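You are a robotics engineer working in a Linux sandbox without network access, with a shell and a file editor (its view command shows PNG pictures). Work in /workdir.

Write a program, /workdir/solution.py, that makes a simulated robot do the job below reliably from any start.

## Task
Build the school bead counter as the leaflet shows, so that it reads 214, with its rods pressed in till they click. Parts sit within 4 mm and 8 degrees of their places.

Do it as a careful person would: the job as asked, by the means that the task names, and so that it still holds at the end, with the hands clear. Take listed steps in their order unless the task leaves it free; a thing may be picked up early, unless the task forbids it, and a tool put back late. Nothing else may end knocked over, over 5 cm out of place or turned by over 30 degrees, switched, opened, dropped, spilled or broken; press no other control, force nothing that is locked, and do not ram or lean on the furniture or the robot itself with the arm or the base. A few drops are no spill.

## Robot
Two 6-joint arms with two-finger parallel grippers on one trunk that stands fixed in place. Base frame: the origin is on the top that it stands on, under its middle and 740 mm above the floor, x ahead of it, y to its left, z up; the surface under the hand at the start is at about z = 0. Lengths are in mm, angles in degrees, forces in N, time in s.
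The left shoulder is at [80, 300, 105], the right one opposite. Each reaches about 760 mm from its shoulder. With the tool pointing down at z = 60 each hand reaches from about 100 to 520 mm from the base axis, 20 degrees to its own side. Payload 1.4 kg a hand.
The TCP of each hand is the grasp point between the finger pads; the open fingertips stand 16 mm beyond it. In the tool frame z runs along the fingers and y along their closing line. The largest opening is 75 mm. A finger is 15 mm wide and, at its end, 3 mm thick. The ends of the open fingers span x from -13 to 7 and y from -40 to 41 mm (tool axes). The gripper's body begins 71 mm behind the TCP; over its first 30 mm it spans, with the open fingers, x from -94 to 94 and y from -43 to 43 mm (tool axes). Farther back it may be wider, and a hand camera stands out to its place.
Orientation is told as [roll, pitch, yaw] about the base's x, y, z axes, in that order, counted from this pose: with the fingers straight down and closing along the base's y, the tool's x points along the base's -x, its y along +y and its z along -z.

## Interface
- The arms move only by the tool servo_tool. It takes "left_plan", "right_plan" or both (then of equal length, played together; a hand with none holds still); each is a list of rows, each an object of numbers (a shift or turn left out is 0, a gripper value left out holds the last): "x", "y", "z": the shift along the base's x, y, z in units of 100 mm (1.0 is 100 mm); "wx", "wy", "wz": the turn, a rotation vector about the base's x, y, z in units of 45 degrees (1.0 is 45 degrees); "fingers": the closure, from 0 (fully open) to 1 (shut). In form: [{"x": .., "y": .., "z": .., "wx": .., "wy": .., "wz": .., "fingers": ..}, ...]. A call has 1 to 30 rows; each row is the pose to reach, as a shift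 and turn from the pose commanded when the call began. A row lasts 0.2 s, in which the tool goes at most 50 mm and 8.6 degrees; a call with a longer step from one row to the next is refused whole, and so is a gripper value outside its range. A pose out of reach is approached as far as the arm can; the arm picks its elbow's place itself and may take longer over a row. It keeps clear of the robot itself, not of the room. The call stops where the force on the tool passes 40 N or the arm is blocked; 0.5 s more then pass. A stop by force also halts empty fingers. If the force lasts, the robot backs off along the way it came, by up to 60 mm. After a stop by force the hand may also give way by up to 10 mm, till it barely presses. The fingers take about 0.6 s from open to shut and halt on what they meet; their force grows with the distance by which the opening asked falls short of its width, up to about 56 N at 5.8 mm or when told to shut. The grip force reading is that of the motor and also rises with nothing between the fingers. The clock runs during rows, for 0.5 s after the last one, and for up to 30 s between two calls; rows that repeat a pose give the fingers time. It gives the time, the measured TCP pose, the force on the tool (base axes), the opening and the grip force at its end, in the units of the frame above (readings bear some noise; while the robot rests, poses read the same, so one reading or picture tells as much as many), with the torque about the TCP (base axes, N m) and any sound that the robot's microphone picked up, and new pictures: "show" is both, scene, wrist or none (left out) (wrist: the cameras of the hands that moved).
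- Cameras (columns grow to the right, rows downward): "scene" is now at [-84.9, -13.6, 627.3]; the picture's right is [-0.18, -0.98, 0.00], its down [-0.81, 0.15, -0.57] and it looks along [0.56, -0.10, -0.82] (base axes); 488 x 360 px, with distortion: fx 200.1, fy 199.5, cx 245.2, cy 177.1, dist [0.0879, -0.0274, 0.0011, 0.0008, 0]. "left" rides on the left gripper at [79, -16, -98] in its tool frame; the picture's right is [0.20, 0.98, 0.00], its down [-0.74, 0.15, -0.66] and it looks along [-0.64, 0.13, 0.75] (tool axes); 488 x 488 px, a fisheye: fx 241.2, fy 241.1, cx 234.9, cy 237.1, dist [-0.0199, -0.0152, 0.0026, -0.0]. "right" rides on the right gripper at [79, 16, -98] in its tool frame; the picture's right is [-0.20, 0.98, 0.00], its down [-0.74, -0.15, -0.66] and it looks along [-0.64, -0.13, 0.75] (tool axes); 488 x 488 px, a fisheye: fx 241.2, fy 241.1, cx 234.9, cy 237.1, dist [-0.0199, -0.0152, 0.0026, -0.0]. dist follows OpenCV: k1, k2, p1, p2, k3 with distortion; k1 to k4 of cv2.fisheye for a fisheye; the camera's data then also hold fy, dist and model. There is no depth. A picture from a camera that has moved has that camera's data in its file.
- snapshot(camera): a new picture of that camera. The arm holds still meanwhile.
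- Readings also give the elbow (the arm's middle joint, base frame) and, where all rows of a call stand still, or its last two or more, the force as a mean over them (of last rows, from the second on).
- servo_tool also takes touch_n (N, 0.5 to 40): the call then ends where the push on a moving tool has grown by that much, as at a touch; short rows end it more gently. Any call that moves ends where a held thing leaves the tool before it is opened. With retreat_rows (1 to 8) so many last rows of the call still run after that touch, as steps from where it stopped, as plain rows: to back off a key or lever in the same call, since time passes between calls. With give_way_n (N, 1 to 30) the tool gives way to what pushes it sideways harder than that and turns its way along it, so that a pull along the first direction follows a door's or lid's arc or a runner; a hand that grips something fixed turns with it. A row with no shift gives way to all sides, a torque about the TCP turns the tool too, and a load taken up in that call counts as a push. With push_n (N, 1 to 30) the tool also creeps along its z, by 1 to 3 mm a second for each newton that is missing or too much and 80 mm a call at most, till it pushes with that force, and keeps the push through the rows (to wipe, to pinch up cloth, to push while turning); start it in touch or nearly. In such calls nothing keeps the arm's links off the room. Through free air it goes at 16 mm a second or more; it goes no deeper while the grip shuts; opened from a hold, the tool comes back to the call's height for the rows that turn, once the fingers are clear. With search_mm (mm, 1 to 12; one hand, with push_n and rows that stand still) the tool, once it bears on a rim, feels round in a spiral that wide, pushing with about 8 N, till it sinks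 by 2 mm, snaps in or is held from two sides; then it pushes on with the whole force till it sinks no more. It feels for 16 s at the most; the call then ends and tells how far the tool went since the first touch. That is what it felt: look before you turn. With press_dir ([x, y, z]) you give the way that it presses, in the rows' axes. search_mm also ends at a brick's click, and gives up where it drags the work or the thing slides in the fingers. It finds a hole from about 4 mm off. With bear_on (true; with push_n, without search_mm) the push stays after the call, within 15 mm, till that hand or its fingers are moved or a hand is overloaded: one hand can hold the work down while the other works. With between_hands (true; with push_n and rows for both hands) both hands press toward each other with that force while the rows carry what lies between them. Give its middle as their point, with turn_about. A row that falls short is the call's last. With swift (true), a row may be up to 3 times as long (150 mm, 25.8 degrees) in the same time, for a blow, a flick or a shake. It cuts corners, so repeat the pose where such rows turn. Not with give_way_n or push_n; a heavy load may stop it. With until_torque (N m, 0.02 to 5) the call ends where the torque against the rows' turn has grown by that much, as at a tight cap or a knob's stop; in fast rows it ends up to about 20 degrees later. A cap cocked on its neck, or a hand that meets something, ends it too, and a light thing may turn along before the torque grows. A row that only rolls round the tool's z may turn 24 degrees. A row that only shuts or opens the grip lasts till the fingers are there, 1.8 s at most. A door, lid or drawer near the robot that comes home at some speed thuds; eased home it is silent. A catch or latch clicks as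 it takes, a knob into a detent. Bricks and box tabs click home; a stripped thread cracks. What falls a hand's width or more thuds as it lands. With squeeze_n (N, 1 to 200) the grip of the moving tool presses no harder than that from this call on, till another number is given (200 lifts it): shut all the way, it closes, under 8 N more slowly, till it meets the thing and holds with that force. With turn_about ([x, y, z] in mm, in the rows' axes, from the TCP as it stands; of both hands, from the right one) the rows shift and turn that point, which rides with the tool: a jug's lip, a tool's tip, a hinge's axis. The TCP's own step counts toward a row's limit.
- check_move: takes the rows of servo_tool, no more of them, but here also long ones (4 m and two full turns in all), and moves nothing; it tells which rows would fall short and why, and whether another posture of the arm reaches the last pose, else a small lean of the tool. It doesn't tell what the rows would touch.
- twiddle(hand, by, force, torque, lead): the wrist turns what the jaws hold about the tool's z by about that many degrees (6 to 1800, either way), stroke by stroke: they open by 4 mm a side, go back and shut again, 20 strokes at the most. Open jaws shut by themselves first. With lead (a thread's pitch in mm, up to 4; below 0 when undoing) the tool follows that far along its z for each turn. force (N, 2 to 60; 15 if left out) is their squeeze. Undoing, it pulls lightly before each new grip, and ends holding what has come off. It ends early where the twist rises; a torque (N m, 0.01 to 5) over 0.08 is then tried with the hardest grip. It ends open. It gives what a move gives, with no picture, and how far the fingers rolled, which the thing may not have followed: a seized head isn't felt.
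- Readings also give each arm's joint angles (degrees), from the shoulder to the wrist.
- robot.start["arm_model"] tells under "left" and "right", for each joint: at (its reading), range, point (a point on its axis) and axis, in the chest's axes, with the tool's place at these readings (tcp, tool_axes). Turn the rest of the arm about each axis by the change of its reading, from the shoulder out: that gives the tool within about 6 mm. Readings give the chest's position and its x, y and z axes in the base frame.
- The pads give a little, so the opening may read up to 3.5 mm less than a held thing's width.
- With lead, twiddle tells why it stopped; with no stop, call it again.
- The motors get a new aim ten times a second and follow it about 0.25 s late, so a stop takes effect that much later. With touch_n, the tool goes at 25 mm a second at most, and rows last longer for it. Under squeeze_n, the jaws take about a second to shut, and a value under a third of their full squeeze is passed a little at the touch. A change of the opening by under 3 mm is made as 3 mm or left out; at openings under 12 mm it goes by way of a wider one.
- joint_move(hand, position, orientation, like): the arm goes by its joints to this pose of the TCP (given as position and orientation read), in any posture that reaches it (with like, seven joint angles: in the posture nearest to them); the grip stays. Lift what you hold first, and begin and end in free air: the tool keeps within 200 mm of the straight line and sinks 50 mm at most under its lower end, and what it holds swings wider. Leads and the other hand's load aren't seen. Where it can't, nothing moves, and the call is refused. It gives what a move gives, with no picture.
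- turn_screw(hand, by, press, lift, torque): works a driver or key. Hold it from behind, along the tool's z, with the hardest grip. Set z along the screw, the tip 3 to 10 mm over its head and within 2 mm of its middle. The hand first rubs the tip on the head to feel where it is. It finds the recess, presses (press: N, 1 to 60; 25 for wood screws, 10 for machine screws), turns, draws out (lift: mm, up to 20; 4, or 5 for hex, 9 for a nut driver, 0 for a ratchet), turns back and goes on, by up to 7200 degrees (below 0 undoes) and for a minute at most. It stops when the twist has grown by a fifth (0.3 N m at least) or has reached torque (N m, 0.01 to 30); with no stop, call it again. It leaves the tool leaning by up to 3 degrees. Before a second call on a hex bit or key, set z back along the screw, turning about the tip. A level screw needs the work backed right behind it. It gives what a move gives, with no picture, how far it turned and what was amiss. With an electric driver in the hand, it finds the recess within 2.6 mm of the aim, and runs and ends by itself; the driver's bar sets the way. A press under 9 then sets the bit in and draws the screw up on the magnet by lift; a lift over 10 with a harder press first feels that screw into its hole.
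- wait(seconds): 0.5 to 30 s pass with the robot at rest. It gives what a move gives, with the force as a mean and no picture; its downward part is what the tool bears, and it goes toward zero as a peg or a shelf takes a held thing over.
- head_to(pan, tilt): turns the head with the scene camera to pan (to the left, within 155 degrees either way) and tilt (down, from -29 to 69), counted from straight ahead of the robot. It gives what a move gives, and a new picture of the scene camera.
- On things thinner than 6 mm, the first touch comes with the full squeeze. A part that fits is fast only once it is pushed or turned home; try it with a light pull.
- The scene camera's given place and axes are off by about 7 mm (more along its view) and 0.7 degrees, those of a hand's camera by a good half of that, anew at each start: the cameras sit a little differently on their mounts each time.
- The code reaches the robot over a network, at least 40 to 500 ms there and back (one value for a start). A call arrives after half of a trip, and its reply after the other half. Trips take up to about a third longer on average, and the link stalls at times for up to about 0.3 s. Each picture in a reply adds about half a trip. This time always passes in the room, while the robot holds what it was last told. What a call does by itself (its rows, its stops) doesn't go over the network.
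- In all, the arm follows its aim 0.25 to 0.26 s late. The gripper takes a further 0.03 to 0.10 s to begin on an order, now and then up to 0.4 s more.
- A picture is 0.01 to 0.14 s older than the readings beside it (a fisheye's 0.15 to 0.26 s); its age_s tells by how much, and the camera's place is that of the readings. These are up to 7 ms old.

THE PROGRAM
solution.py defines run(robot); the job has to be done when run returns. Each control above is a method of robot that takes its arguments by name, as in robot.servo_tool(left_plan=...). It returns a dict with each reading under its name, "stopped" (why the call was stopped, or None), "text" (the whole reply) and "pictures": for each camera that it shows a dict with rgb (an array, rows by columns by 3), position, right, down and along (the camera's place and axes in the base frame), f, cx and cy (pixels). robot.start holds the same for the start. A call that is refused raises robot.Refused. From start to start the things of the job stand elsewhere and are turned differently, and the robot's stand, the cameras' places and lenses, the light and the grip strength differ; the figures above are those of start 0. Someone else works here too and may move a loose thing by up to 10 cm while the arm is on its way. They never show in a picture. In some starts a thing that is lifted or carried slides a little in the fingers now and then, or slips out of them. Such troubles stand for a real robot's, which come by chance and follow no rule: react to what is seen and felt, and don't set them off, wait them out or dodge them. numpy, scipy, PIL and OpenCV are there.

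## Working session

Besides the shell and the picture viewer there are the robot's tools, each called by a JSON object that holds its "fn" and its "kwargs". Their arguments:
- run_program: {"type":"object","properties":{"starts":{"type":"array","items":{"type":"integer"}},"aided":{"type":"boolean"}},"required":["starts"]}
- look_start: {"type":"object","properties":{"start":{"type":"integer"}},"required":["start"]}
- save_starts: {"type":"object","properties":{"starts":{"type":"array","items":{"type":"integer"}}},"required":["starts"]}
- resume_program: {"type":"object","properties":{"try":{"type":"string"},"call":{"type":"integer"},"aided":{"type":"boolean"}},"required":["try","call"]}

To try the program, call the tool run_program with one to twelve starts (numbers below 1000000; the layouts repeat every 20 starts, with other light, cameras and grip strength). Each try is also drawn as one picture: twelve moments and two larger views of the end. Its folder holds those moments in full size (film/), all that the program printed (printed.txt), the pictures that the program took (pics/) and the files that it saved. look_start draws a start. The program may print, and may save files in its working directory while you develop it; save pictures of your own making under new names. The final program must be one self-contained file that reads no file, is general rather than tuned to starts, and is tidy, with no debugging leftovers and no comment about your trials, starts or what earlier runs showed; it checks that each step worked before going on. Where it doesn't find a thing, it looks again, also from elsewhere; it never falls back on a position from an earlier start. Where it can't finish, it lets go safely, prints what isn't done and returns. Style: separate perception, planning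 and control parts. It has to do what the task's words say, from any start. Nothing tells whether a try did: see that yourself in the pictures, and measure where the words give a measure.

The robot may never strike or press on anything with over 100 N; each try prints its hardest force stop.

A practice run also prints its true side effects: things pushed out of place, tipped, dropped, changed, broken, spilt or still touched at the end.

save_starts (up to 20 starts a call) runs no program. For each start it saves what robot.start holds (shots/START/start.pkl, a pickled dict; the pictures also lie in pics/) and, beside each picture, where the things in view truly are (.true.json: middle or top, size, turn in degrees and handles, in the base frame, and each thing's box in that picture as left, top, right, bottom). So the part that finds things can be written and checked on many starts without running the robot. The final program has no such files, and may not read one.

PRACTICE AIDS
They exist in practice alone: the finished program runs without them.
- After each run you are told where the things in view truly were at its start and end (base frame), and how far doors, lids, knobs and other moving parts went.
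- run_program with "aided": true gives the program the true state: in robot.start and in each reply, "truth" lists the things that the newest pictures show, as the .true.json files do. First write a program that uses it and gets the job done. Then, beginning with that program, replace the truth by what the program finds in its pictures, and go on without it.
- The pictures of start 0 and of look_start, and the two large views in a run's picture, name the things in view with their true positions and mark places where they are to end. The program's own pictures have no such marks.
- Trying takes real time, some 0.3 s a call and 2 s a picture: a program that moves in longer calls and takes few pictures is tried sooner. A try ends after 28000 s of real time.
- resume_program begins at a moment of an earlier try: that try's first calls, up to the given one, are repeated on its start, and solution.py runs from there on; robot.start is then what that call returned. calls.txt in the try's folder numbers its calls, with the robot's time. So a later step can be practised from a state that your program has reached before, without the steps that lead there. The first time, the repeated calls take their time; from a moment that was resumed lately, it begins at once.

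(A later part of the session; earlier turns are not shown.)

{"fn": "run_program", "kwargs": {"starts": [136,144,145,147,148,132,135,137,138,149,156,159], "aided": true}}

```text
start 136: the program ran to its end; ended at 591 s after 384 calls; force stops 0; side effects: none; picture: runs/027_start136/film.png
truly, at the start (base frame, mm): bead counter base middle [246.0, -85.0, 15.0], turned -32.0 degrees; red bead middle [121.0, 163.0, 7.0], turned 12.0 degrees; red bead middle [185.0, 102.0, 11.0], turned -90.0 degrees; yellow bead middle [185.0, 150.0, 11.0], turned -90.0 degrees; green bead middle [151.0, 287.0, 7.0], turned -170.0 degrees; green bead middle [241.0, 174.0, 11.0], turned -90.0 degrees; green bead middle [241.0, 126.0, 11.0], turned -90.0 degrees; green bead middle [241.0, 78.0, 11.0], turned -90.0 degrees; blue top rail middle [186.0, -348.0, 13.0], turned -90.0 degrees; wooden counter rod middle [258.0, -293.0, 81.0], turned -90.0 degrees; wooden counter rod middle [258.0, -348.0, 81.0], turned -90.0 degrees; wooden counter rod middle [258.0, -403.0, 81.0], turned -90.0 degrees; bead counter leaflet middle [521.0, -187.0, 133.0], turned -78.0 degrees; teal t-shirt middle [277.0, 419.0, 37.0], its own corners (two of the hem, then the upper outer ends) [[277.0, 339.0, 2.0], [266.0, 413.0, 1.0], [371.0, 468.0, 1.0], [194.0, 365.0, 1.0]], the middle of its top edge [291.0, 503.0, 5.0], 19% lying open; white rod tray middle [218.0, -348.0, 15.0], turned -90.0 degrees; white bead tray middle [213.0, 150.0, 7.0], turned -90.0 degrees
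truly, at the end (base frame, mm): bead counter base middle [246.0, -85.0, 15.0], turned -32.0 degrees; red bead middle [195.0, -53.0, 50.0], turned -87.0 degrees; red bead middle [195.0, -53.0, 37.0], turned -87.0 degrees; yellow bead middle [246.0, -85.0, 37.0], turned -46.0 degrees; green bead middle [296.0, -116.0, 76.0], turned 145.0 degrees; green bead middle [297.0, -116.0, 63.0], turned -61.0 degrees; green bead middle [297.0, -116.0, 50.0], turned -106.0 degrees; green bead middle [297.0, -116.0, 37.0], turned -92.0 degrees; blue top rail middle [244.0, -84.0, 159.0], turned -32.0 degrees; wooden counter rod middle [194.0, -52.0, 85.0], turned -30.0 degrees; wooden counter rod middle [245.0, -84.0, 85.0], turned -31.0 degrees; wooden counter rod middle [296.0, -116.0, 85.0], turned -16.0 degrees; teal t-shirt middle [277.0, 419.0, 37.0], its own corners (two of the hem, then the upper outer ends) [[277.0, 339.0, 2.0], [266.0, 413.0, 1.0], [371.0, 468.0, 1.0], [194.0, 365.0, 1.0]], the middle of its top edge [291.0, 503.0, 5.0], 19% lying open; blue shorts middle [282.0, -609.0, 32.0], its own corners (two of the hem, then the upper outer ends) [[246.0, -648.0, 1.0], [362.0, -622.0, 1.0], [316.0, -574.0, 4.0], [284.0, -551.0, 1.0]], the middle of its top edge [311.0, -505.0, 20.0], 23% lying open; white rod tray middle [218.0, -348.0, 15.0], turned -90.0 degrees; sealed plug carton middle [578.0, 525.0, 45.0], turned -84.0 degrees
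[165] threading a yellow bead: the yellow bead lies otherwise than planned
[381] The bead counter is built and reads 214.
calls 385 pics 77 cpu 76

start 144: the program ran to its end; ended at 476 s after 319 calls; force stops 0; side effects: none; picture: runs/027_start144/film.png
truly, at the start (base frame, mm): bead counter base middle [279.0, -137.0, 15.0], turned -175.0 degrees; red bead middle [167.0, 138.0, 7.0], turned 0.0 degrees; red bead middle [235.0, 52.0, 11.0], turned -90.0 degrees; yellow bead middle [262.0, 232.0, 7.0], turned 158.0 degrees; green bead middle [251.0, 154.0, 11.0], turned 115.0 degrees; green bead middle [180.0, 212.0, 7.0], turned 2.0 degrees; green bead middle [291.0, 76.0, 11.0], turned -90.0 degrees; green bead middle [291.0, 28.0, 11.0], turned -90.0 degrees; blue top rail middle [241.0, -390.0, 13.0], turned -90.0 degrees; wooden counter rod middle [313.0, -335.0, 81.0], turned -90.0 degrees; wooden counter rod middle [313.0, -390.0, 81.0], turned -90.0 degrees; wooden counter rod middle [313.0, -445.0, 81.0], turned -90.0 degrees; teal t-shirt middle [327.0, 369.0, 37.0], its own corners (two of the hem, then the upper outer ends) [[327.0, 289.0, 2.0], [316.0, 363.0, 1.0], [421.0, 418.0, 1.0], [244.0, 315.0, 1.0]], the middle of its top edge [341.0, 453.0, 5.0], 19% lying open; white rod tray middle [273.0, -390.0, 15.0], turned -90.0 degrees; white bead tray middle [263.0, 100.0, 7.0], turned -90.0 degrees; bead counter leaflet middle [577.0, -98.0, 133.0], turned -83.0 degrees
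truly, at the end (base frame, mm): bead counter base middle [279.0, -137.0, 15.0], turned -175.0 degrees; red bead middle [338.0, -133.0, 50.0], turned 19.0 degrees; red bead middle [339.0, -133.0, 37.0], turned -83.0 degrees; yellow bead middle [280.0, -137.0, 37.0], turned 103.0 degrees; green bead middle [220.0, -143.0, 63.0], turned 103.0 degrees; green bead middle [219.0, -144.0, 76.0], turned -84.0 degrees; green bead middle [220.0, -143.0, 50.0], turned -56.0 degrees; green bead middle [220.0, -142.0, 37.0], turned -86.0 degrees; blue top rail middle [278.0, -139.0, 159.0], turned 6.0 degrees; wooden counter rod middle [339.0, -133.0, 85.0], turned -56.0 degrees; wooden counter rod middle [279.0, -138.0, 85.0], turned -40.0 degrees; wooden counter rod middle [219.0, -143.0, 85.0], turned -10.0 degrees; teal t-shirt middle [327.0, 369.0, 37.0], its own corners (two of the hem, then the upper outer ends) [[327.0, 289.0, 2.0], [316.0, 363.0, 1.0], [421.0, 418.0, 1.0], [244.0, 315.0, 1.0]], the middle of its top edge [341.0, 453.0, 5.0], 19% lying open; white rod tray middle [273.0, -390.0, 15.0], turned -90.0 degrees; blue shorts middle [332.0, -659.0, 32.0], its own corners (two of the hem, then the upper outer ends) [[296.0, -698.0, 1.0], [412.0, -672.0, 1.0], [366.0, -624.0, 4.0], [334.0, -601.0, 1.0]], the middle of its top edge [361.0, -555.0, 20.0], 23% lying open; sealed plug carton middle [628.0, 475.0, 45.0], turned -84.0 degrees
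[96] threading a red bead: the red bead lies otherwise than planned
[317] The bead counter is built and reads 214.
calls 320 pics 74 cpu 64

start 145: the program ran to its end; ended at 487 s after 320 calls; force stops 0; side effects: none; picture: runs/027_start145/film.png
truly, at the start (base frame, mm): bead counter base middle [287.0, -128.0, 15.0], turned 34.0 degrees; red bead middle [235.0, 148.0, 11.0], turned -90.0 degrees; red bead middle [235.0, 52.0, 11.0], turned -90.0 degrees; yellow bead middle [235.0, 100.0, 11.0], turned -90.0 degrees; green bead middle [308.0, 230.0, 7.0], turned 97.0 degrees; green bead middle [291.0, 124.0, 11.0], turned -90.0 degrees; green bead middle [291.0, 76.0, 11.0], turned -90.0 degrees; green bead middle [291.0, 28.0, 11.0], turned -90.0 degrees; blue top rail middle [247.0, -400.0, 13.0], turned 66.0 degrees; wooden counter rod middle [317.0, -342.0, 81.0], turned -101.0 degrees; wooden counter rod middle [306.0, -396.0, 81.0], turned -101.0 degrees; wooden counter rod middle [296.0, -450.0, 81.0], turned -101.0 degrees; teal t-shirt middle [327.0, 369.0, 37.0], its own corners (two of the hem, then the upper outer ends) [[327.0, 289.0, 2.0], [316.0, 363.0, 1.0], [421.0, 418.0, 1.0], [244.0, 315.0, 1.0]], the middle of its top edge [341.0, 453.0, 5.0], 19% lying open; white rod tray middle [267.0, -388.0, 15.0], turned -101.0 degrees; bead counter leaflet middle [559.0, -155.0, 133.0], turned -99.0 degrees; white bead tray middle [263.0, 100.0, 7.0], turned -90.0 degrees
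truly, at the end (base frame, mm): bead counter base middle [287.0, -128.0, 15.0], turned 34.0 degrees; red bead middle [237.0, -160.0, 50.0], turned -102.0 degrees; red bead middle [237.0, -161.0, 37.0], turned -101.0 degrees; yellow bead middle [287.0, -127.0, 37.0], turned -87.0 degrees; green bead middle [338.0, -95.0, 76.0], turned 39.0 degrees; green bead middle [337.0, -95.0, 63.0], turned -87.0 degrees; green bead middle [338.0, -95.0, 50.0], turned -101.0 degrees; green bead middle [337.0, -95.0, 37.0], turned -101.0 degrees; blue top rail middle [286.0, -129.0, 159.0], turned -148.0 degrees; wooden counter rod middle [337.0, -95.0, 85.0], turned -56.0 degrees; wooden counter rod middle [287.0, -128.0, 85.0], turned -41.0 degrees; wooden counter rod middle [237.0, -161.0, 85.0], turned -41.0 degrees; teal t-shirt middle [327.0, 369.0, 37.0], its own corners (two of the hem, then the upper outer ends) [[327.0, 289.0, 2.0], [316.0, 363.0, 1.0], [421.0, 418.0, 1.0], [244.0, 315.0, 1.0]], the middle of its top edge [341.0, 453.0, 5.0], 19% lying open; white rod tray middle [267.0, -388.0, 15.0], turned -101.0 degrees; blue shorts middle [332.0, -659.0, 32.0], its own corners (two of the hem, then the upper outer ends) [[296.0, -698.0, 1.0], [412.0, -672.0, 1.0], [366.0, -624.0, 4.0], [334.0, -601.0, 1.0]], the middle of its top edge [361.0, -555.0, 20.0], 23% lying open; sealed plug carton middle [628.0, 475.0, 45.0], turned -84.0 degrees
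[318] The bead counter is built and reads 214.
calls 321 pics 73 cpu 63

start 147: the program ran to its end; ended at 436 s after 327 calls; force stops 0; side effects: none; picture: runs/027_start147/film.png
truly, at the start (base frame, mm): bead counter base middle [267.0, -155.0, 15.0], turned 138.0 degrees; red bead middle [178.0, 106.0, 7.0], turned 12.0 degrees; red bead middle [235.0, 52.0, 11.0], turned -90.0 degrees; yellow bead middle [235.0, 100.0, 11.0], turned -90.0 degrees; green bead middle [222.0, 228.0, 7.0], turned 172.0 degrees; green bead middle [281.0, 226.0, 7.0], turned 125.0 degrees; green bead middle [291.0, 76.0, 11.0], turned -90.0 degrees; green bead middle [291.0, 28.0, 11.0], turned -90.0 degrees; blue top rail middle [268.0, -383.0, 13.0], turned 89.0 degrees; wooden counter rod middle [309.0, -338.0, 81.0], turned -93.0 degrees; wooden counter rod middle [306.0, -393.0, 81.0], turned -93.0 degrees; wooden counter rod middle [303.0, -448.0, 81.0], turned -93.0 degrees; teal t-shirt middle [327.0, 369.0, 37.0], its own corners (two of the hem, then the upper outer ends) [[327.0, 289.0, 2.0], [316.0, 363.0, 1.0], [421.0, 418.0, 1.0], [244.0, 315.0, 1.0]], the middle of its top edge [341.0, 453.0, 5.0], 19% lying open; bead counter leaflet middle [562.0, -210.0, 133.0], turned -75.0 degrees; white rod tray middle [266.0, -391.0, 15.0], turned -93.0 degrees; white bead tray middle [263.0, 100.0, 7.0], turned -90.0 degrees
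truly, at the end (base frame, mm): bead counter base middle [267.0, -155.0, 15.0], turned 138.0 degrees; red bead middle [311.0, -195.0, 50.0], turned -149.0 degrees; red bead middle [312.0, -195.0, 37.0], turned -118.0 degrees; yellow bead middle [267.0, -155.0, 37.0], turned -88.0 degrees; green bead middle [223.0, -114.0, 63.0], turned 130.0 degrees; green bead middle [223.0, -114.0, 76.0], turned 82.0 degrees; green bead middle [223.0, -115.0, 50.0], turned -72.0 degrees; green bead middle [223.0, -114.0, 37.0], turned -87.0 degrees; blue top rail middle [266.0, -154.0, 159.0], turned -42.0 degrees; wooden counter rod middle [222.0, -114.0, 85.0], turned -44.0 degrees; wooden counter rod middle [267.0, -155.0, 85.0], turned -42.0 degrees; wooden counter rod middle [311.0, -195.0, 85.0], turned -43.0 degrees; teal t-shirt middle [327.0, 369.0, 37.0], its own corners (two of the hem, then the upper outer ends) [[327.0, 289.0, 2.0], [316.0, 363.0, 1.0], [421.0, 418.0, 1.0], [244.0, 315.0, 1.0]], the middle of its top edge [341.0, 453.0, 5.0], 19% lying open; white rod tray middle [266.0, -391.0, 15.0], turned -93.0 degrees; blue shorts middle [332.0, -659.0, 32.0], its own corners (two of the hem, then the upper outer ends) [[296.0, -698.0, 1.0], [412.0, -672.0, 1.0], [366.0, -624.0, 4.0], [334.0, -601.0, 1.0]], the middle of its top edge [361.0, -555.0, 20.0], 23% lying open; sealed plug carton middle [628.0, 475.0, 45.0], turned -84.0 degrees
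[325] The bead counter is built and reads 214.
calls 328 pics 76 cpu 67

start 148: the program ran to its end; ended at 526 s after 375 calls; force stops 0; side effects: none; picture: runs/027_start148/film.png
truly, at the start (base frame, mm): bead counter base middle [212.0, -121.0, 15.0], turned 172.0 degrees; red bead middle [177.0, 184.0, 7.0], turned 75.0 degrees; red bead middle [235.0, 52.0, 11.0], turned -90.0 degrees; yellow bead middle [235.0, 100.0, 11.0], turned -90.0 degrees; green bead middle [170.0, 120.0, 7.0], turned -26.0 degrees; green bead middle [308.0, 161.0, 11.0], turned 83.0 degrees; green bead middle [291.0, 76.0, 11.0], turned -90.0 degrees; green bead middle [291.0, 28.0, 11.0], turned -90.0 degrees; blue top rail middle [241.0, -390.0, 13.0], turned -90.0 degrees; wooden counter rod middle [313.0, -335.0, 81.0], turned -90.0 degrees; wooden counter rod middle [313.0, -390.0, 81.0], turned -90.0 degrees; wooden counter rod middle [313.0, -445.0, 81.0], turned -90.0 degrees; teal t-shirt middle [327.0, 369.0, 37.0], its own corners (two of the hem, then the upper outer ends) [[327.0, 289.0, 2.0], [316.0, 363.0, 1.0], [421.0, 418.0, 1.0], [244.0, 315.0, 1.0]], the middle of its top edge [341.0, 453.0, 5.0], 19% lying open; white rod tray middle [273.0, -390.0, 15.0], turned -90.0 degrees; bead counter leaflet middle [571.0, -203.0, 133.0], turned -91.0 degrees; white bead tray middle [263.0, 100.0, 7.0], turned -90.0 degrees
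truly, at the end (base frame, mm): bead counter base middle [212.0, -121.0, 15.0], turned 172.0 degrees; red bead middle [271.0, -129.0, 50.0], turned 40.0 degrees; red bead middle [272.0, -129.0, 37.0], turned -98.0 degrees; yellow bead middle [212.0, -121.0, 37.0], turned -68.0 degrees; green bead middle [152.0, -112.0, 63.0], turned 26.0 degrees; green bead middle [152.0, -112.0, 76.0], turned -2.0 degrees; green bead middle [152.0, -112.0, 50.0], turned -53.0 degrees; green bead middle [152.0, -112.0, 37.0], turned -68.0 degrees; blue top rail middle [210.0, -120.0, 159.0], turned -8.0 degrees; wooden counter rod middle [151.0, -112.0, 85.0], turned -23.0 degrees; wooden counter rod middle [211.0, -121.0, 85.0], turned -22.0 degrees; wooden counter rod middle [270.0, -129.0, 85.0], turned -23.0 degrees; teal t-shirt middle [327.0, 369.0, 37.0], its own corners (two of the hem, then the upper outer ends) [[327.0, 289.0, 2.0], [316.0, 363.0, 1.0], [421.0, 418.0, 1.0], [244.0, 315.0, 1.0]], the middle of its top edge [341.0, 453.0, 5.0], 19% lying open; white rod tray middle [273.0, -390.0, 15.0], turned -90.0 degrees; blue shorts middle [332.0, -659.0, 32.0], its own corners (two of the hem, then the upper outer ends) [[296.0, -698.0, 1.0], [412.0, -672.0, 1.0], [366.0, -624.0, 4.0], [334.0, -601.0, 1.0]], the middle of its top edge [361.0, -555.0, 20.0], 23% lying open; sealed plug carton middle [628.0, 475.0, 45.0], turned -84.0 degrees
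[130] threading a red bead: the red bead lies otherwise than planned
[372] The bead counter is built and reads 214.
calls 376 pics 76 cpu 86

start 132: the program ran to its end; ended at 561 s after 367 calls; force stops 0; side effects: none; picture: runs/027_start132/film.png
truly, at the start (base frame, mm): bead counter base middle [190.0, -168.0, 15.0], turned 22.0 degrees; red bead middle [235.0, 148.0, 11.0], turned -90.0 degrees; red bead middle [235.0, 52.0, 11.0], turned -90.0 degrees; yellow bead middle [303.0, 138.0, 11.0], turned 159.0 degrees; green bead middle [301.0, 234.0, 7.0], turned -57.0 degrees; green bead middle [178.0, 122.0, 7.0], turned -177.0 degrees; green bead middle [291.0, 76.0, 11.0], turned -90.0 degrees; green bead middle [291.0, 28.0, 11.0], turned -90.0 degrees; blue top rail middle [264.0, -370.0, 13.0], turned -88.0 degrees; wooden counter rod middle [317.0, -326.0, 81.0], turned -97.0 degrees; wooden counter rod middle [310.0, -380.0, 81.0], turned -97.0 degrees; wooden counter rod middle [303.0, -435.0, 81.0], turned -97.0 degrees; teal t-shirt middle [327.0, 369.0, 37.0], its own corners (two of the hem, then the upper outer ends) [[327.0, 289.0, 2.0], [316.0, 363.0, 1.0], [421.0, 418.0, 1.0], [244.0, 315.0, 1.0]], the middle of its top edge [341.0, 453.0, 5.0], 19% lying open; white rod tray middle [271.0, -375.0, 15.0], turned -97.0 degrees; bead counter leaflet middle [578.0, -145.0, 133.0], turned -101.0 degrees; white bead tray middle [263.0, 100.0, 7.0], turned -90.0 degrees
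truly, at the end (base frame, mm): bead counter base middle [190.0, -168.0, 15.0], turned 22.0 degrees; red bead middle [134.0, -191.0, 50.0], turned -69.0 degrees; red bead middle [135.0, -191.0, 37.0], turned -68.0 degrees; yellow bead middle [190.0, -168.0, 37.0], turned 94.0 degrees; green bead middle [245.0, -146.0, 76.0], turned 160.0 degrees; green bead middle [246.0, -146.0, 63.0], turned -139.0 degrees; green bead middle [246.0, -146.0, 50.0], turned -83.0 degrees; green bead middle [246.0, -146.0, 37.0], turned -98.0 degrees; blue top rail middle [188.0, -169.0, 159.0], turned -157.0 degrees; wooden counter rod middle [245.0, -146.0, 85.0], turned -54.0 degrees; wooden counter rod middle [189.0, -169.0, 85.0], turned -24.0 degrees; wooden counter rod middle [134.0, -191.0, 85.0], turned -24.0 degrees; teal t-shirt middle [327.0, 369.0, 37.0], its own corners (two of the hem, then the upper outer ends) [[327.0, 289.0, 2.0], [316.0, 363.0, 1.0], [421.0, 418.0, 1.0], [244.0, 315.0, 1.0]], the middle of its top edge [341.0, 453.0, 5.0], 19% lying open; white rod tray middle [271.0, -375.0, 15.0], turned -97.0 degrees; blue shorts middle [332.0, -659.0, 32.0], its own corners (two of the hem, then the upper outer ends) [[296.0, -698.0, 1.0], [412.0, -672.0, 1.0], [366.0, -624.0, 4.0], [334.0, -601.0, 1.0]], the middle of its top edge [361.0, -555.0, 20.0], 23% lying open; sealed plug carton middle [628.0, 475.0, 45.0], turned -84.0 degrees
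[364] The bead counter is built and reads 214.
calls 368 pics 72 cpu 61

start 135: the program ran to its end; ended at 434 s after 324 calls; force stops 0; side effects: none; picture: runs/027_start135/film.png
truly, at the start (base frame, mm): bead counter base middle [240.0, -86.0, 15.0], turned 173.0 degrees; red bead middle [187.0, 226.0, 7.0], turned 143.0 degrees; red bead middle [235.0, 52.0, 11.0], turned -90.0 degrees; yellow bead middle [168.0, 98.0, 7.0], turned 140.0 degrees; green bead middle [259.0, 239.0, 7.0], turned 99.0 degrees; green bead middle [291.0, 124.0, 11.0], turned -90.0 degrees; green bead middle [291.0, 76.0, 11.0], turned -90.0 degrees; green bead middle [291.0, 28.0, 11.0], turned -90.0 degrees; blue top rail middle [237.0, -399.0, 13.0], turned -85.0 degrees; wooden counter rod middle [304.0, -338.0, 81.0], turned -85.0 degrees; wooden counter rod middle [309.0, -393.0, 81.0], turned -85.0 degrees; wooden counter rod middle [314.0, -448.0, 81.0], turned -85.0 degrees; teal t-shirt middle [327.0, 369.0, 37.0], its own corners (two of the hem, then the upper outer ends) [[327.0, 289.0, 2.0], [316.0, 363.0, 1.0], [421.0, 418.0, 1.0], [244.0, 315.0, 1.0]], the middle of its top edge [341.0, 453.0, 5.0], 19% lying open; bead counter leaflet middle [560.0, -242.0, 133.0], turned -90.0 degrees; white rod tray middle [269.0, -396.0, 15.0], turned -85.0 degrees; white bead tray middle [263.0, 100.0, 7.0], turned -90.0 degrees
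truly, at the end (base frame, mm): bead counter base middle [240.0, -86.0, 15.0], turned 173.0 degrees; red bead middle [299.0, -93.0, 50.0], turned 91.0 degrees; red bead middle [300.0, -93.0, 37.0], turned -82.0 degrees; yellow bead middle [241.0, -86.0, 37.0], turned -168.0 degrees; green bead middle [181.0, -79.0, 76.0], turned 91.0 degrees; green bead middle [180.0, -78.0, 63.0], turned -47.0 degrees; green bead middle [180.0, -79.0, 50.0], turned -67.0 degrees; green bead middle [180.0, -79.0, 37.0], turned -67.0 degrees; blue top rail middle [239.0, -86.0, 159.0], turned -6.0 degrees; wooden counter rod middle [180.0, -79.0, 85.0], turned -7.0 degrees; wooden counter rod middle [240.0, -86.0, 85.0], turned -6.0 degrees; wooden counter rod middle [299.0, -93.0, 85.0], turned -22.0 degrees; teal t-shirt middle [327.0, 369.0, 37.0], its own corners (two of the hem, then the upper outer ends) [[327.0, 289.0, 2.0], [316.0, 363.0, 1.0], [421.0, 418.0, 1.0], [244.0, 315.0, 1.0]], the middle of its top edge [341.0, 453.0, 5.0], 19% lying open; white rod tray middle [269.0, -396.0, 15.0], turned -85.0 degrees; blue shorts middle [332.0, -659.0, 32.0], its own corners (two of the hem, then the upper outer ends) [[296.0, -698.0, 1.0], [412.0, -672.0, 1.0], [366.0, -624.0, 4.0], [334.0, -601.0, 1.0]], the middle of its top edge [361.0, -555.0, 20.0], 23% lying open; bead counter leaflet middle [560.0, -242.0, 133.0], turned -90.0 degrees
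[321] The bead counter is built and reads 214.
calls 325 pics 71 cpu 64

start 137: the program ran to its end; ended at 447 s after 305 calls; force stops 0; side effects: none; picture: runs/027_start137/film.png
truly, at the start (base frame, mm): bead counter base middle [244.0, -149.0, 15.0], turned 29.0 degrees; red bead middle [235.0, 148.0, 11.0], turned -90.0 degrees; red bead middle [235.0, 52.0, 11.0], turned -90.0 degrees; yellow bead middle [235.0, 100.0, 11.0], turned -90.0 degrees; green bead middle [166.0, 131.0, 7.0], turned -166.0 degrees; green bead middle [307.0, 236.0, 7.0], turned 88.0 degrees; green bead middle [291.0, 76.0, 11.0], turned -90.0 degrees; green bead middle [291.0, 28.0, 11.0], turned -90.0 degrees; blue top rail middle [238.0, -373.0, 13.0], turned -94.0 degrees; wooden counter rod middle [313.0, -323.0, 81.0], turned -94.0 degrees; wooden counter rod middle [310.0, -378.0, 81.0], turned -94.0 degrees; wooden counter rod middle [306.0, -433.0, 81.0], turned -94.0 degrees; teal t-shirt middle [327.0, 369.0, 37.0], its own corners (two of the hem, then the upper outer ends) [[327.0, 289.0, 2.0], [316.0, 363.0, 1.0], [421.0, 418.0, 1.0], [244.0, 315.0, 1.0]], the middle of its top edge [341.0, 453.0, 5.0], 19% lying open; white rod tray middle [270.0, -375.0, 15.0], turned -94.0 degrees; bead counter leaflet middle [614.0, -143.0, 133.0], turned -91.0 degrees; white bead tray middle [263.0, 100.0, 7.0], turned -90.0 degrees
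truly, at the end (base frame, mm): bead counter base middle [244.0, -149.0, 15.0], turned 29.0 degrees; red bead middle [190.0, -179.0, 50.0], turned -91.0 degrees; red bead middle [191.0, -179.0, 37.0], turned -91.0 degrees; yellow bead middle [243.0, -150.0, 37.0], turned -76.0 degrees; green bead middle [296.0, -120.0, 63.0], turned 88.0 degrees; green bead middle [296.0, -120.0, 76.0], turned 71.0 degrees; green bead middle [296.0, -121.0, 50.0], turned -77.0 degrees; green bead middle [297.0, -120.0, 37.0], turned -91.0 degrees; blue top rail middle [242.0, -151.0, 159.0], turned 28.0 degrees; wooden counter rod middle [296.0, -121.0, 85.0], turned -46.0 degrees; wooden counter rod middle [243.0, -150.0, 85.0], turned -31.0 degrees; wooden counter rod middle [190.0, -179.0, 85.0], turned -16.0 degrees; teal t-shirt middle [327.0, 369.0, 37.0], its own corners (two of the hem, then the upper outer ends) [[327.0, 289.0, 2.0], [316.0, 363.0, 1.0], [421.0, 418.0, 1.0], [244.0, 315.0, 1.0]], the middle of its top edge [341.0, 453.0, 5.0], 19% lying open; white rod tray middle [270.0, -375.0, 15.0], turned -94.0 degrees; blue shorts middle [332.0, -659.0, 32.0], its own corners (two of the hem, then the upper outer ends) [[296.0, -698.0, 1.0], [412.0, -672.0, 1.0], [366.0, -624.0, 4.0], [334.0, -601.0, 1.0]], the middle of its top edge [361.0, -555.0, 20.0], 23% lying open; sealed plug carton middle [628.0, 475.0, 45.0], turned -84.0 degrees
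[303] The bead counter is built and reads 214.
calls 306 pics 72 cpu 62

start 138: the program ran to its end; ended at 830 s after 489 calls; force stops 0; side effects: none; picture: runs/027_start138/film.png
truly, at the start (base frame, mm): bead counter base middle [236.0, -130.0, 15.0], turned -36.0 degrees; red bead middle [237.0, 183.0, 11.0], turned 24.0 degrees; red bead middle [235.0, 52.0, 11.0], turned -90.0 degrees; yellow bead middle [171.0, 187.0, 7.0], turned 110.0 degrees; green bead middle [291.0, 172.0, 11.0], turned -90.0 degrees; green bead middle [291.0, 124.0, 11.0], turned -90.0 degrees; green bead middle [291.0, 76.0, 11.0], turned -90.0 degrees; green bead middle [291.0, 28.0, 11.0], turned -90.0 degrees; blue top rail middle [243.0, -405.0, 13.0], turned -82.0 degrees; wooden counter rod middle [307.0, -341.0, 81.0], turned -82.0 degrees; wooden counter rod middle [314.0, -396.0, 81.0], turned -82.0 degrees; wooden counter rod middle [322.0, -450.0, 81.0], turned -82.0 degrees; teal t-shirt middle [327.0, 369.0, 37.0], its own corners (two of the hem, then the upper outer ends) [[327.0, 289.0, 2.0], [316.0, 363.0, 1.0], [421.0, 418.0, 1.0], [244.0, 315.0, 1.0]], the middle of its top edge [341.0, 453.0, 5.0], 19% lying open; white rod tray middle [275.0, -401.0, 15.0], turned -82.0 degrees; bead counter leaflet middle [560.0, -154.0, 133.0], turned -101.0 degrees; white bead tray middle [263.0, 100.0, 7.0], turned -90.0 degrees
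truly, at the end (base frame, mm): bead counter base middle [236.0, -130.0, 15.0], turned -36.0 degrees; red bead middle [187.0, -95.0, 50.0], turned 3.0 degrees; red bead middle [187.0, -95.0, 37.0], turned -66.0 degrees; yellow bead middle [236.0, -130.0, 37.0], turned 28.0 degrees; green bead middle [285.0, -165.0, 76.0], turned -95.0 degrees; green bead middle [285.0, -165.0, 63.0], turned -95.0 degrees; green bead middle [285.0, -165.0, 50.0], turned -95.0 degrees; green bead middle [285.0, -165.0, 37.0], turned -95.0 degrees; blue top rail middle [237.0, -130.0, 159.0], turned -36.0 degrees; wooden counter rod middle [188.0, -95.0, 85.0], turned -21.0 degrees; wooden counter rod middle [237.0, -130.0, 85.0], turned -21.0 degrees; teal t-shirt middle [327.0, 369.0, 37.0], its own corners (two of the hem, then the upper outer ends) [[327.0, 289.0, 2.0], [316.0, 363.0, 1.0], [421.0, 418.0, 1.0], [244.0, 315.0, 1.0]], the middle of its top edge [341.0, 453.0, 5.0], 19% lying open; white rod tray middle [275.0, -401.0, 15.0], turned -82.0 degrees; blue shorts middle [332.0, -659.0, 32.0], its own corners (two of the hem, then the upper outer ends) [[296.0, -698.0, 1.0], [412.0, -672.0, 1.0], [366.0, -624.0, 4.0], [334.0, -601.0, 1.0]], the middle of its top edge [361.0, -555.0, 20.0], 23% lying open; sealed plug carton middle [628.0, 475.0, 45.0], turned -84.0 degrees; white bead tray middle [263.0, 100.0, 7.0], turned -90.0 degrees
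[179] threading a yellow bead: the left hand doesn't get to its place
[424] setting the rail on: the rail doesn't go in
[446] setting the rail on: the rail or its seat has shifted
[486] The bead counter is built and reads 214.
calls 490 pics 105 cpu 89

start 149: the program ran to its end; ended at 597 s after 576 calls; force stops 0; side effects: none; picture: runs/027_start149/film.png
truly, at the start (base frame, mm): bead counter base middle [242.0, -103.0, 15.0], turned -36.0 degrees; red bead middle [120.0, 227.0, 7.0], turned 55.0 degrees; red bead middle [185.0, 102.0, 11.0], turned -90.0 degrees; yellow bead middle [185.0, 150.0, 11.0], turned -90.0 degrees; green bead middle [241.0, 222.0, 11.0], turned -90.0 degrees; green bead middle [248.0, 277.0, 7.0], turned 137.0 degrees; green bead middle [241.0, 126.0, 11.0], turned -90.0 degrees; green bead middle [241.0, 78.0, 11.0], turned -90.0 degrees; blue top rail middle [207.0, -334.0, 13.0], turned -77.0 degrees; wooden counter rod middle [263.0, -285.0, 81.0], turned -90.0 degrees; wooden counter rod middle [263.0, -340.0, 81.0], turned -90.0 degrees; wooden counter rod middle [263.0, -395.0, 81.0], turned -90.0 degrees; teal t-shirt middle [277.0, 419.0, 37.0], its own corners (two of the hem, then the upper outer ends) [[277.0, 339.0, 2.0], [266.0, 413.0, 1.0], [371.0, 468.0, 1.0], [194.0, 365.0, 1.0]], the middle of its top edge [291.0, 503.0, 5.0], 19% lying open; white rod tray middle [223.0, -340.0, 15.0], turned -90.0 degrees; bead counter leaflet middle [540.0, -88.0, 133.0], turned -88.0 degrees; white bead tray middle [213.0, 150.0, 7.0], turned -90.0 degrees
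truly, at the end (base frame, mm): bead counter base middle [242.0, -103.0, 15.0], turned -36.0 degrees; red bead middle [194.0, -67.0, 50.0], turned -45.0 degrees; red bead middle [193.0, -67.0, 37.0], turned -112.0 degrees; yellow bead middle [243.0, -103.0, 37.0], turned -82.0 degrees; green bead middle [291.0, -138.0, 63.0], turned -95.0 degrees; green bead middle [291.0, -138.0, 76.0], turned 85.0 degrees; green bead middle [291.0, -138.0, 50.0], turned -81.0 degrees; green bead middle [291.0, -138.0, 37.0], turned -96.0 degrees; blue top rail middle [241.0, -103.0, 159.0], turned -37.0 degrees; wooden counter rod middle [193.0, -67.0, 85.0], turned -36.0 degrees; wooden counter rod middle [242.0, -103.0, 85.0], turned -20.0 degrees; wooden counter rod middle [290.0, -138.0, 85.0], turned -21.0 degrees; teal t-shirt middle [277.0, 419.0, 37.0], its own corners (two of the hem, then the upper outer ends) [[277.0, 339.0, 2.0], [266.0, 413.0, 1.0], [371.0, 468.0, 1.0], [194.0, 365.0, 1.0]], the middle of its top edge [291.0, 503.0, 5.0], 19% lying open; blue shorts middle [282.0, -609.0, 32.0], its own corners (two of the hem, then the upper outer ends) [[246.0, -648.0, 1.0], [362.0, -622.0, 1.0], [316.0, -574.0, 4.0], [284.0, -551.0, 1.0]], the middle of its top edge [311.0, -505.0, 20.0], 23% lying open; white rod tray middle [223.0, -340.0, 15.0], turned -90.0 degrees; sealed plug carton middle [578.0, 525.0, 45.0], turned -84.0 degrees
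[253] threading a red bead: the right hand doesn't get to its place
[573] The bead counter is built and reads 214.
calls 577 pics 72 cpu 120

start 156: the program ran to its end; ended at 620 s after 404 calls; force stops 0; side effects: none; picture: runs/027_start156/film.png
truly, at the start (base frame, mm): bead counter base middle [246.0, -85.0, 15.0], turned -32.0 degrees; red bead middle [121.0, 163.0, 7.0], turned 12.0 degrees; red bead middle [185.0, 102.0, 11.0], turned -90.0 degrees; yellow bead middle [185.0, 150.0, 11.0], turned -90.0 degrees; green bead middle [151.0, 287.0, 7.0], turned -170.0 degrees; green bead middle [241.0, 174.0, 11.0], turned -90.0 degrees; green bead middle [241.0, 126.0, 11.0], turned -90.0 degrees; green bead middle [241.0, 78.0, 11.0], turned -90.0 degrees; blue top rail middle [186.0, -348.0, 13.0], turned -90.0 degrees; wooden counter rod middle [258.0, -293.0, 81.0], turned -90.0 degrees; wooden counter rod middle [258.0, -348.0, 81.0], turned -90.0 degrees; wooden counter rod middle [258.0, -403.0, 81.0], turned -90.0 degrees; bead counter leaflet middle [521.0, -187.0, 133.0], turned -78.0 degrees; teal t-shirt middle [277.0, 419.0, 37.0], its own corners (two of the hem, then the upper outer ends) [[277.0, 339.0, 2.0], [266.0, 413.0, 1.0], [371.0, 468.0, 1.0], [194.0, 365.0, 1.0]], the middle of its top edge [291.0, 503.0, 5.0], 19% lying open; white rod tray middle [218.0, -348.0, 15.0], turned -90.0 degrees; white bead tray middle [213.0, 150.0, 7.0], turned -90.0 degrees
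truly, at the end (base frame, mm): bead counter base middle [246.0, -85.0, 15.0], turned -32.0 degrees; red bead middle [195.0, -54.0, 50.0], turned -95.0 degrees; red bead middle [195.0, -54.0, 37.0], turned -91.0 degrees; yellow bead middle [246.0, -86.0, 37.0], turned -76.0 degrees; green bead middle [297.0, -116.0, 76.0], turned 143.0 degrees; green bead middle [297.0, -116.0, 63.0], turned -77.0 degrees; green bead middle [297.0, -116.0, 50.0], turned -92.0 degrees; green bead middle [297.0, -116.0, 37.0], turned -92.0 degrees; blue top rail middle [245.0, -85.0, 159.0], turned -31.0 degrees; wooden counter rod middle [195.0, -54.0, 85.0], turned -31.0 degrees; wooden counter rod middle [246.0, -85.0, 85.0], turned -32.0 degrees; wooden counter rod middle [297.0, -116.0, 85.0], turned -17.0 degrees; teal t-shirt middle [277.0, 419.0, 37.0], its own corners (two of the hem, then the upper outer ends) [[277.0, 339.0, 2.0], [266.0, 413.0, 1.0], [371.0, 468.0, 1.0], [194.0, 365.0, 1.0]], the middle of its top edge [291.0, 503.0, 5.0], 19% lying open; blue shorts middle [282.0, -609.0, 32.0], its own corners (two of the hem, then the upper outer ends) [[246.0, -648.0, 1.0], [362.0, -622.0, 1.0], [316.0, -574.0, 4.0], [284.0, -551.0, 1.0]], the middle of its top edge [311.0, -505.0, 20.0], 23% lying open; white rod tray middle [218.0, -347.0, 15.0], turned -90.0 degrees; sealed plug carton middle [578.0, 525.0, 45.0], turned -84.0 degrees
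[401] The bead counter is built and reads 214.
calls 405 pics 84 cpu 86

start 159: the program ran to its end; ended at 574 s after 392 calls; force stops 0; side effects: none; picture: runs/027_start159/film.png
truly, at the start (base frame, mm): bead counter base middle [190.0, -97.0, 15.0], turned -136.0 degrees; red bead middle [120.0, 193.0, 7.0], turned 124.0 degrees; red bead middle [185.0, 102.0, 11.0], turned -90.0 degrees; yellow bead middle [185.0, 150.0, 11.0], turned -90.0 degrees; green bead middle [243.0, 235.0, 11.0], turned -177.0 degrees; green bead middle [168.0, 283.0, 7.0], turned 100.0 degrees; green bead middle [241.0, 126.0, 11.0], turned -90.0 degrees; green bead middle [241.0, 78.0, 11.0], turned -90.0 degrees; blue top rail middle [191.0, -340.0, 13.0], turned -90.0 degrees; wooden counter rod middle [263.0, -285.0, 81.0], turned -90.0 degrees; wooden counter rod middle [263.0, -340.0, 81.0], turned -90.0 degrees; wooden counter rod middle [263.0, -395.0, 81.0], turned -90.0 degrees; teal t-shirt middle [277.0, 419.0, 37.0], its own corners (two of the hem, then the upper outer ends) [[277.0, 339.0, 2.0], [266.0, 413.0, 1.0], [371.0, 468.0, 1.0], [194.0, 365.0, 1.0]], the middle of its top edge [291.0, 503.0, 5.0], 19% lying open; white rod tray middle [223.0, -340.0, 15.0], turned -90.0 degrees; white bead tray middle [213.0, 150.0, 7.0], turned -90.0 degrees; bead counter leaflet middle [553.0, -82.0, 133.0], turned -90.0 degrees
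truly, at the end (base frame, mm): bead counter base middle [190.0, -97.0, 15.0], turned -136.0 degrees; red bead middle [234.0, -55.0, 50.0], turned 48.0 degrees; red bead middle [234.0, -55.0, 37.0], turned -106.0 degrees; yellow bead middle [190.0, -97.0, 37.0], turned -94.0 degrees; green bead middle [147.0, -139.0, 63.0], turned 137.0 degrees; green bead middle [147.0, -139.0, 76.0], turned 39.0 degrees; green bead middle [147.0, -138.0, 50.0], turned -61.0 degrees; green bead middle [147.0, -138.0, 37.0], turned -91.0 degrees; blue top rail middle [191.0, -96.0, 159.0], turned 44.0 degrees; wooden counter rod middle [234.0, -55.0, 85.0], turned -31.0 degrees; wooden counter rod middle [190.0, -96.0, 85.0], turned -15.0 degrees; wooden counter rod middle [147.0, -138.0, 85.0], turned -1.0 degrees; teal t-shirt middle [277.0, 419.0, 37.0], its own corners (two of the hem, then the upper outer ends) [[277.0, 339.0, 2.0], [266.0, 413.0, 1.0], [371.0, 468.0, 1.0], [194.0, 365.0, 1.0]], the middle of its top edge [291.0, 503.0, 5.0], 19% lying open; blue shorts middle [282.0, -609.0, 32.0], its own corners (two of the hem, then the upper outer ends) [[246.0, -648.0, 1.0], [362.0, -622.0, 1.0], [316.0, -574.0, 4.0], [284.0, -551.0, 1.0]], the middle of its top edge [311.0, -505.0, 20.0], 23% lying open; white rod tray middle [223.0, -340.0, 15.0], turned -90.0 degrees; sealed plug carton middle [578.0, 525.0, 45.0], turned -84.0 degrees
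[186] threading a yellow bead: the yellow bead lies otherwise than planned
[389] The bead counter is built and reads 214.
calls 393 pics 76 cpu 80
```

```bash
cd /workdir; for r in runs/027_*; do echo -n "${r#runs/027_start}:" $(grep -c MISSED $r/trace.txt) $(grep -c unsettled $r/trace.txt) $(grep -c "leant on" $r/trace.txt) $(grep -c "stops so far" $r/trace.txt) " | "; done; echo; awk -F'[][ ]' '$2>=345' runs/027_start138/trace.txt | grep -v "push 0 rest .*-1\.[0-9]\] F" | cut -c1-230 | head -90
```

```text
132: 0 2 0 0  | 135: 0 2 0 0  | 136: 1 5 0 0  | 137: 0 0 0 0  | 138: 11 3 0 0  | 144: 0 0 0 0  | 145: 0 2 0 0  | 147: 2 0 0 0  | 148: 0 3 0 0  | 149: 0 0 0 0  | 156: 0 3 0 0  | 159: 0 1 0 0  | 
[345 610s] look RL*99 B99 rt89/H99 | B [ 236.8 -124.4   15. ] e[0.8 5.6 0. ] | RL [ 236.4 -126.   197.3] e[2.4 5.  2.3] held [-0.7  0.4 -1.2  0.1  1.   0. ]
[347 613s] look RL*99 B98 rt93/H99 | B [ 236.8 -124.6   15. ] e[0.8 5.4 0. ] | RL [ 236.3 -125.5  188.2] e[2.3 5.5 2.2] held [-0.7  0.5 -1.7  0.1  1.2  0.1]
[350 616s] look RL*97 B98 rt82/H98 | B [ 237.1 -124.9   15. ] e[1.1 5.1 0. ] | RL [ 236.3 -125.4  174.1] e[2.3 5.6 3.1] held [-0.7  0.5 -2.   0.2  1.3  0.2]
[357 626s] unsettled [ 0.6 -0.8  0.5] 0.4 F [1.2 0.7 0.9]
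[358 628s] push 0 rest [-0.4  0.9  7.1] F [-0.4 -0.9  1.9] w 25.1
[358 628s] MISSED [ 0.8 -1.  -4.8]
[359 629s] push 0 rest [ 0.8 -0.  -0.4] F [ 0.2 -0.7 -1.3] w 25.1
[361 631s] look RL*99 B98 rt86/H99 | B [ 237.  -124.6   15. ] e[1.  5.4 0. ] | RL [ 236.2 -125.6  187.1] e[2.2 6.4 5.1] held [-0.5  0.8 -3.2  0.1  1.9  0.4]
[363 633s] look RL*97 B98 rt83/H99 | B [ 237.1 -124.6   15. ] e[1.1 5.4 0. ] | RL [ 235.5 -125.3  174.2] e[1.5 5.7 4.2] held [-0.5  0.7 -3.1  0.2  1.9  0.3]
[366 639s] push 0 rest [0.2 1.9 6.5] F [0.  0.2 4.3] w 25.1
[366 639s] MISSED [ 1.  -2.2 -5.3]
[369 642s] look RL*99 B98 rt88/H99 | B [ 237.2 -124.4   15. ] e[1.2 5.6 0. ] | RL [ 235.9 -125.9  186.4] e[0.9 6.1 5.4] held [-0.   0.9 -4.3  0.2  3.4  0.6]
[371 644s] look RL*99 B98 rt83/H99 | B [ 237.4 -124.5   15. ] e[1.4 5.5 0. ] | RL [ 235.9 -125.6  174. ] e[1.9 6.4 5. ] held [ 0.1  0.8 -4.   0.3  3.2  0.6]
[375 651s] push 0 rest [-0.   1.7  7.9] F [0.8 0.  3.7] w 25.1
[375 651s] MISSED [-1.  -1.8 -4. ]
[376 653s] push 0 rest [ 0.7  0.8 -0.2] F [-0.4  0.1 -0.7] w 25.1
[378 654s] look RL*99 B98 rt88/H99 | B [ 237.3 -124.4   15. ] e[1.3 5.6 0. ] | RL [ 237.9 -126.7  186.4] e[0.9 7.3 5.4] held [ 0.3  0.9 -4.8  0.3  4.   0.7]
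[380 656s] look RL*99 B98 rt85/H98 | B [ 237.5 -124.4   15. ] e[1.5 5.6 0. ] | RL [ 236.5 -125.7  173.8] e[1.5 7.3 4.8] held [ 0.3  0.9 -4.6  0.3  3.9  0.6]
[383 662s] push 0 rest [-0.4  2.1  8.1] F [ 0.1 -0.9  7.3] w 25.1
[383 662s] MISSED [ 3.5 -2.1 -3.9]
[384 664s] push 0 rest [-1.1  0.5 -1. ] F [-0.1 -0.3 -0.4] w 25.1
[386 665s] look RL*96 B98 rt88/H98 | B [ 237.5 -124.2   15. ] e[1.5 5.8 0. ] | RL [ 236.2 -124.4  185.7] e[1.2 7.6 5.7] held [ 0.6  1.  -5.5  0.3  4.9  0.7]
[388 668s] look RL*99 B98 rt85/H98 | B [ 237.7 -124.5   15. ] e[1.7 5.5 0. ] | RL [ 237.2 -125.5  174.7] e[1.2 6.5 5.7] held [-0.   1.  -5.3  0.3  5.1  0.8]
[392 674s] push 0 rest [-0.3  1.8  8.7] F [-0.1  0.2  5.8] w 25.1
[392 674s] MISSED [ 1.3 -3.7 -3.2]
[393 676s] push 0 rest [ 0.4  2.1 -2.6] F [ 0.2 -0.6 -1.2] w 25.1
[395 678s] look RL*99 B99 rt83/H99 | B [ 237.7 -124.4   15. ] e[1.7 5.6 0. ] | RL [ 239.2 -125.7  187.1] e[1.2 6.3 5.1] held [-0.   0.9 -5.7  0.3  5.7  0.9]
[399 683s] look RL*99 B99 rt79/H99 | B [ 237.8 -124.6   15. ] e[1.8 5.4 0. ] | RL [ 237.  -124.5  171.2] e[2.  6.5 5.2] held [-0.   0.9 -5.4  0.3  5.6  0.8]
[403 689s] push 0 rest [-0.3  2.5  8.9] F [ 0.  -0.4  4.5] w 25.1
[403 689s] MISSED [ 1.8 -0.4 -2.9]
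[404 691s] push 0 rest [-1.4 -1.2 -0.2] F [-0.1 -0.6 -0.2] w 25.1
[406 692s] look RL*99 B99 rt76/H99 | B [ 237.8 -124.4   15. ] e[1.8 5.6 0. ] | RL [ 237.9 -127.   185.9] e[1.9 6.  4.9] held [-0.6  0.9 -5.1  0.3  5.7  0.8]
[409 696s] look RL*97 B99 rt79/H99 | B [ 237.8 -124.3   15. ] e[1.8 5.7 0. ] | RL [ 236.9 -126.   173.6] e[1.9 6.  4.6] held [-0.6  0.8 -4.7  0.3  5.5  0.7]
[412 702s] push 0 rest [ 2.6  1.8 13.6] F [-1.3 -0.3  8.1] w 25.1
[412 702s] MISSED [-5.3 -3.5  1.4]
[413 704s] push 0 rest [ 1.   0.6 -2.2] F [-1.2  0.1 -0.3] w 25.1
[416 706s] look RL*97 B98 rt85/H99 | B [ 237.9 -124.7   15. ] e[1.9 5.3 0. ] | RL [ 237.6 -125.1  187.1] e[2.6 5.9 4.1] held [-0.7  0.7 -4.3  0.4  5.3  0.7]
[419 710s] look RL*99 B99 rt86/H99 | B [ 238.1 -124.9   15. ] e[2.1 5.1 0. ] | RL [ 236.8 -124.7  174.8] e[2.8 5.3 3.8] held [-0.7  0.7 -4.4  0.4  5.4  0.7]
[423 717s] push 0 rest [1.4 1.8 7.5] F [ 0.9 -0.7  5.9] w 25.1
[423 717s] MISSED [ 3.8 -3.  -4.5]
[424 719s] push 0 rest [-0.2  1.1 -3.2] F [-0.3 -0.9 -0.8] w 25.1
[424 719s] PRINT setting the rail on: the rail doesn't go in
[428 722s] chosen Stance r [ 255. -138.  177.] L18 d-75 m6 8.5 None rejected 0
[430 724s] look RL*99 B99 rt83/H99 | B [ 238.1 -124.6   15. ] e[2.1 5.4 0. ] | RL [ 237.5 -123.9  195.3] e[2.5 6.1 4.3] held [-0.6  0.7 -4.9  0.5  6.   0.7]
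[432 727s] look RL*99 B99 rt83/H99 | B [ 238.  -124.6   15. ] e[2.  5.4 0. ] | RL [ 239.1 -124.9  187.1] e[2.1 6.1 4.1] held [-0.7  0.6 -4.6  0.6  5.9  0.7]
[434 729s] look RL*99 B99 rt86/H99 | B [ 238.  -124.5   15. ] e[2.  5.5 0. ] | RL [ 237.6 -126.1  174.7] e[2.6 5.9 3.7] held [-0.7  0.5 -4.3  0.6  5.7  0.6]
[441 739s] unsettled [ 0.6 -1.2 -0.5] 0.7 F [-0.1 -1.   5.6]
[442 741s] push 0 rest [2.7 2.1 7. ] F [-0.5 -0.9 12.5] w 25.1
[442 741s] MISSED [-1.1 -3.5 -5.2]
[443 743s] push 0 rest [ 2.1 -1.1 -9.3] F [-0.1 -0.1 -0.3] w 25.1
[446 745s] look RL*!30 RL*99 B99 rt86/H98 | B [ 238.1 -124.5   15. ] e[2.1 5.5 0. ] | RL [ 238.3 -126.4  189.3] e[2.3 5.6 3.3] held [-0.9  0.6 -6.7  0.4 11.7  0.6]
[446 745s] PRINT setting the rail on: the rail or its seat has shifted
[449 750s] PUT DOWN [array([340., -80.,   9.]), array([320., -40.,   9.]), array([140.,  60.,   9.]), array([ 180., -200.,    9.])]
[450 750s] chosen Stance r [357. -91.  18.] L24 d-64 m42 21.6 None rejected 0
[453 758s] look RL*99 B99/r99/r88/Y85/G99/G99 rt92 | RL [342.9 -80.   64.2] e[1.9 7.  2.2] held [-1.   0.6 -6.7  0.3 11.7  0.5]
[455 763s] push 0 rest [0.9 0.1 4.5] F [-0.2  0.3  3.6] w 25.1
[459 769s] look B98/r95/r89/Y81/G99/G99 rt99 RL99 | RL [341.8 -81.3   9. ] e[0.8 6.7 0. ]
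[461 777s] chosen Grip l [357. -90.  21.] L35 d23 m60 75.1 [10.0] rejected 0
[461 777s] PICK rail l [357. -90.  21.] L35 d23 m60 o 50
[465 787s] look B97/r99/G70/G99 rt99/H99 RL97 | RL [341.8 -81.    9. ] e[0.8 7.  0. ]
[467 790s] look B98/r95/G99/G46/G99/G99 RL99 | RL [341.8 -81.    9. ] e[0.8 7.  0. ]
[469 794s] grasped 25.1 [20.6 -0.  -0.2] [-32.7   0.  -47.1]
[470 794s] chosen Stance l [ 252. -135.  181.] L35 d31 m23 23.8 None rejected 0
[473 800s] look RL*97 B99 rt83/H99 | B [ 237.3 -123.9   15. ] e[1.3 6.1 0. ] | RL [ 237.4 -126.2  190.5] e[2.4 5.8 1.5] held [-1.  -0.4 -0.8 -0.1  0.3 -0.2]
[475 803s] look RL*97 B99/Y99 rt80/H99 | B [ 237.4 -123.9   15. ] e[1.4 6.1 0. ] | RL [ 236.7 -123.7  186.5] e[2.7 5.3 1.5] held [-0.9 -0.5 -1.   0.   0.4 -0.3]
[478 806s] look RL*96 B99 rt!59/H99 rt70/H99 | B [ 237.5 -123.9   15. ] e[1.5 6.1 0. ] | RL [ 238.  -124.8  172.6] e[2.  5.2 1.6] held [-0.9 -0.5 -1.1  0.2  0.4 -0.4]
[481 812s] push 0 rest [ 1.2 -0.1  5.3] F [ 1.1 -1.3  2. ] w 25.1
[481 812s] entered [-1.3 -0.6 -6.8]
[482 815s] push 6.0 rest [-0.3  0.2  1.3] F [-1.2 -0.3  4.9] w 25.1
[486 819s] look B99/RL99/Y91 rt83/H99 | RL [ 237.4 -123.6  160.8] e[0.4 6.4 1.8] seat [ 0.3 -0.6  1.8 -0.  -0.5 -0.8]
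[486 819s] PRINT The bead counter is built and reads 214.
[486 819s] == clearing the hands
```

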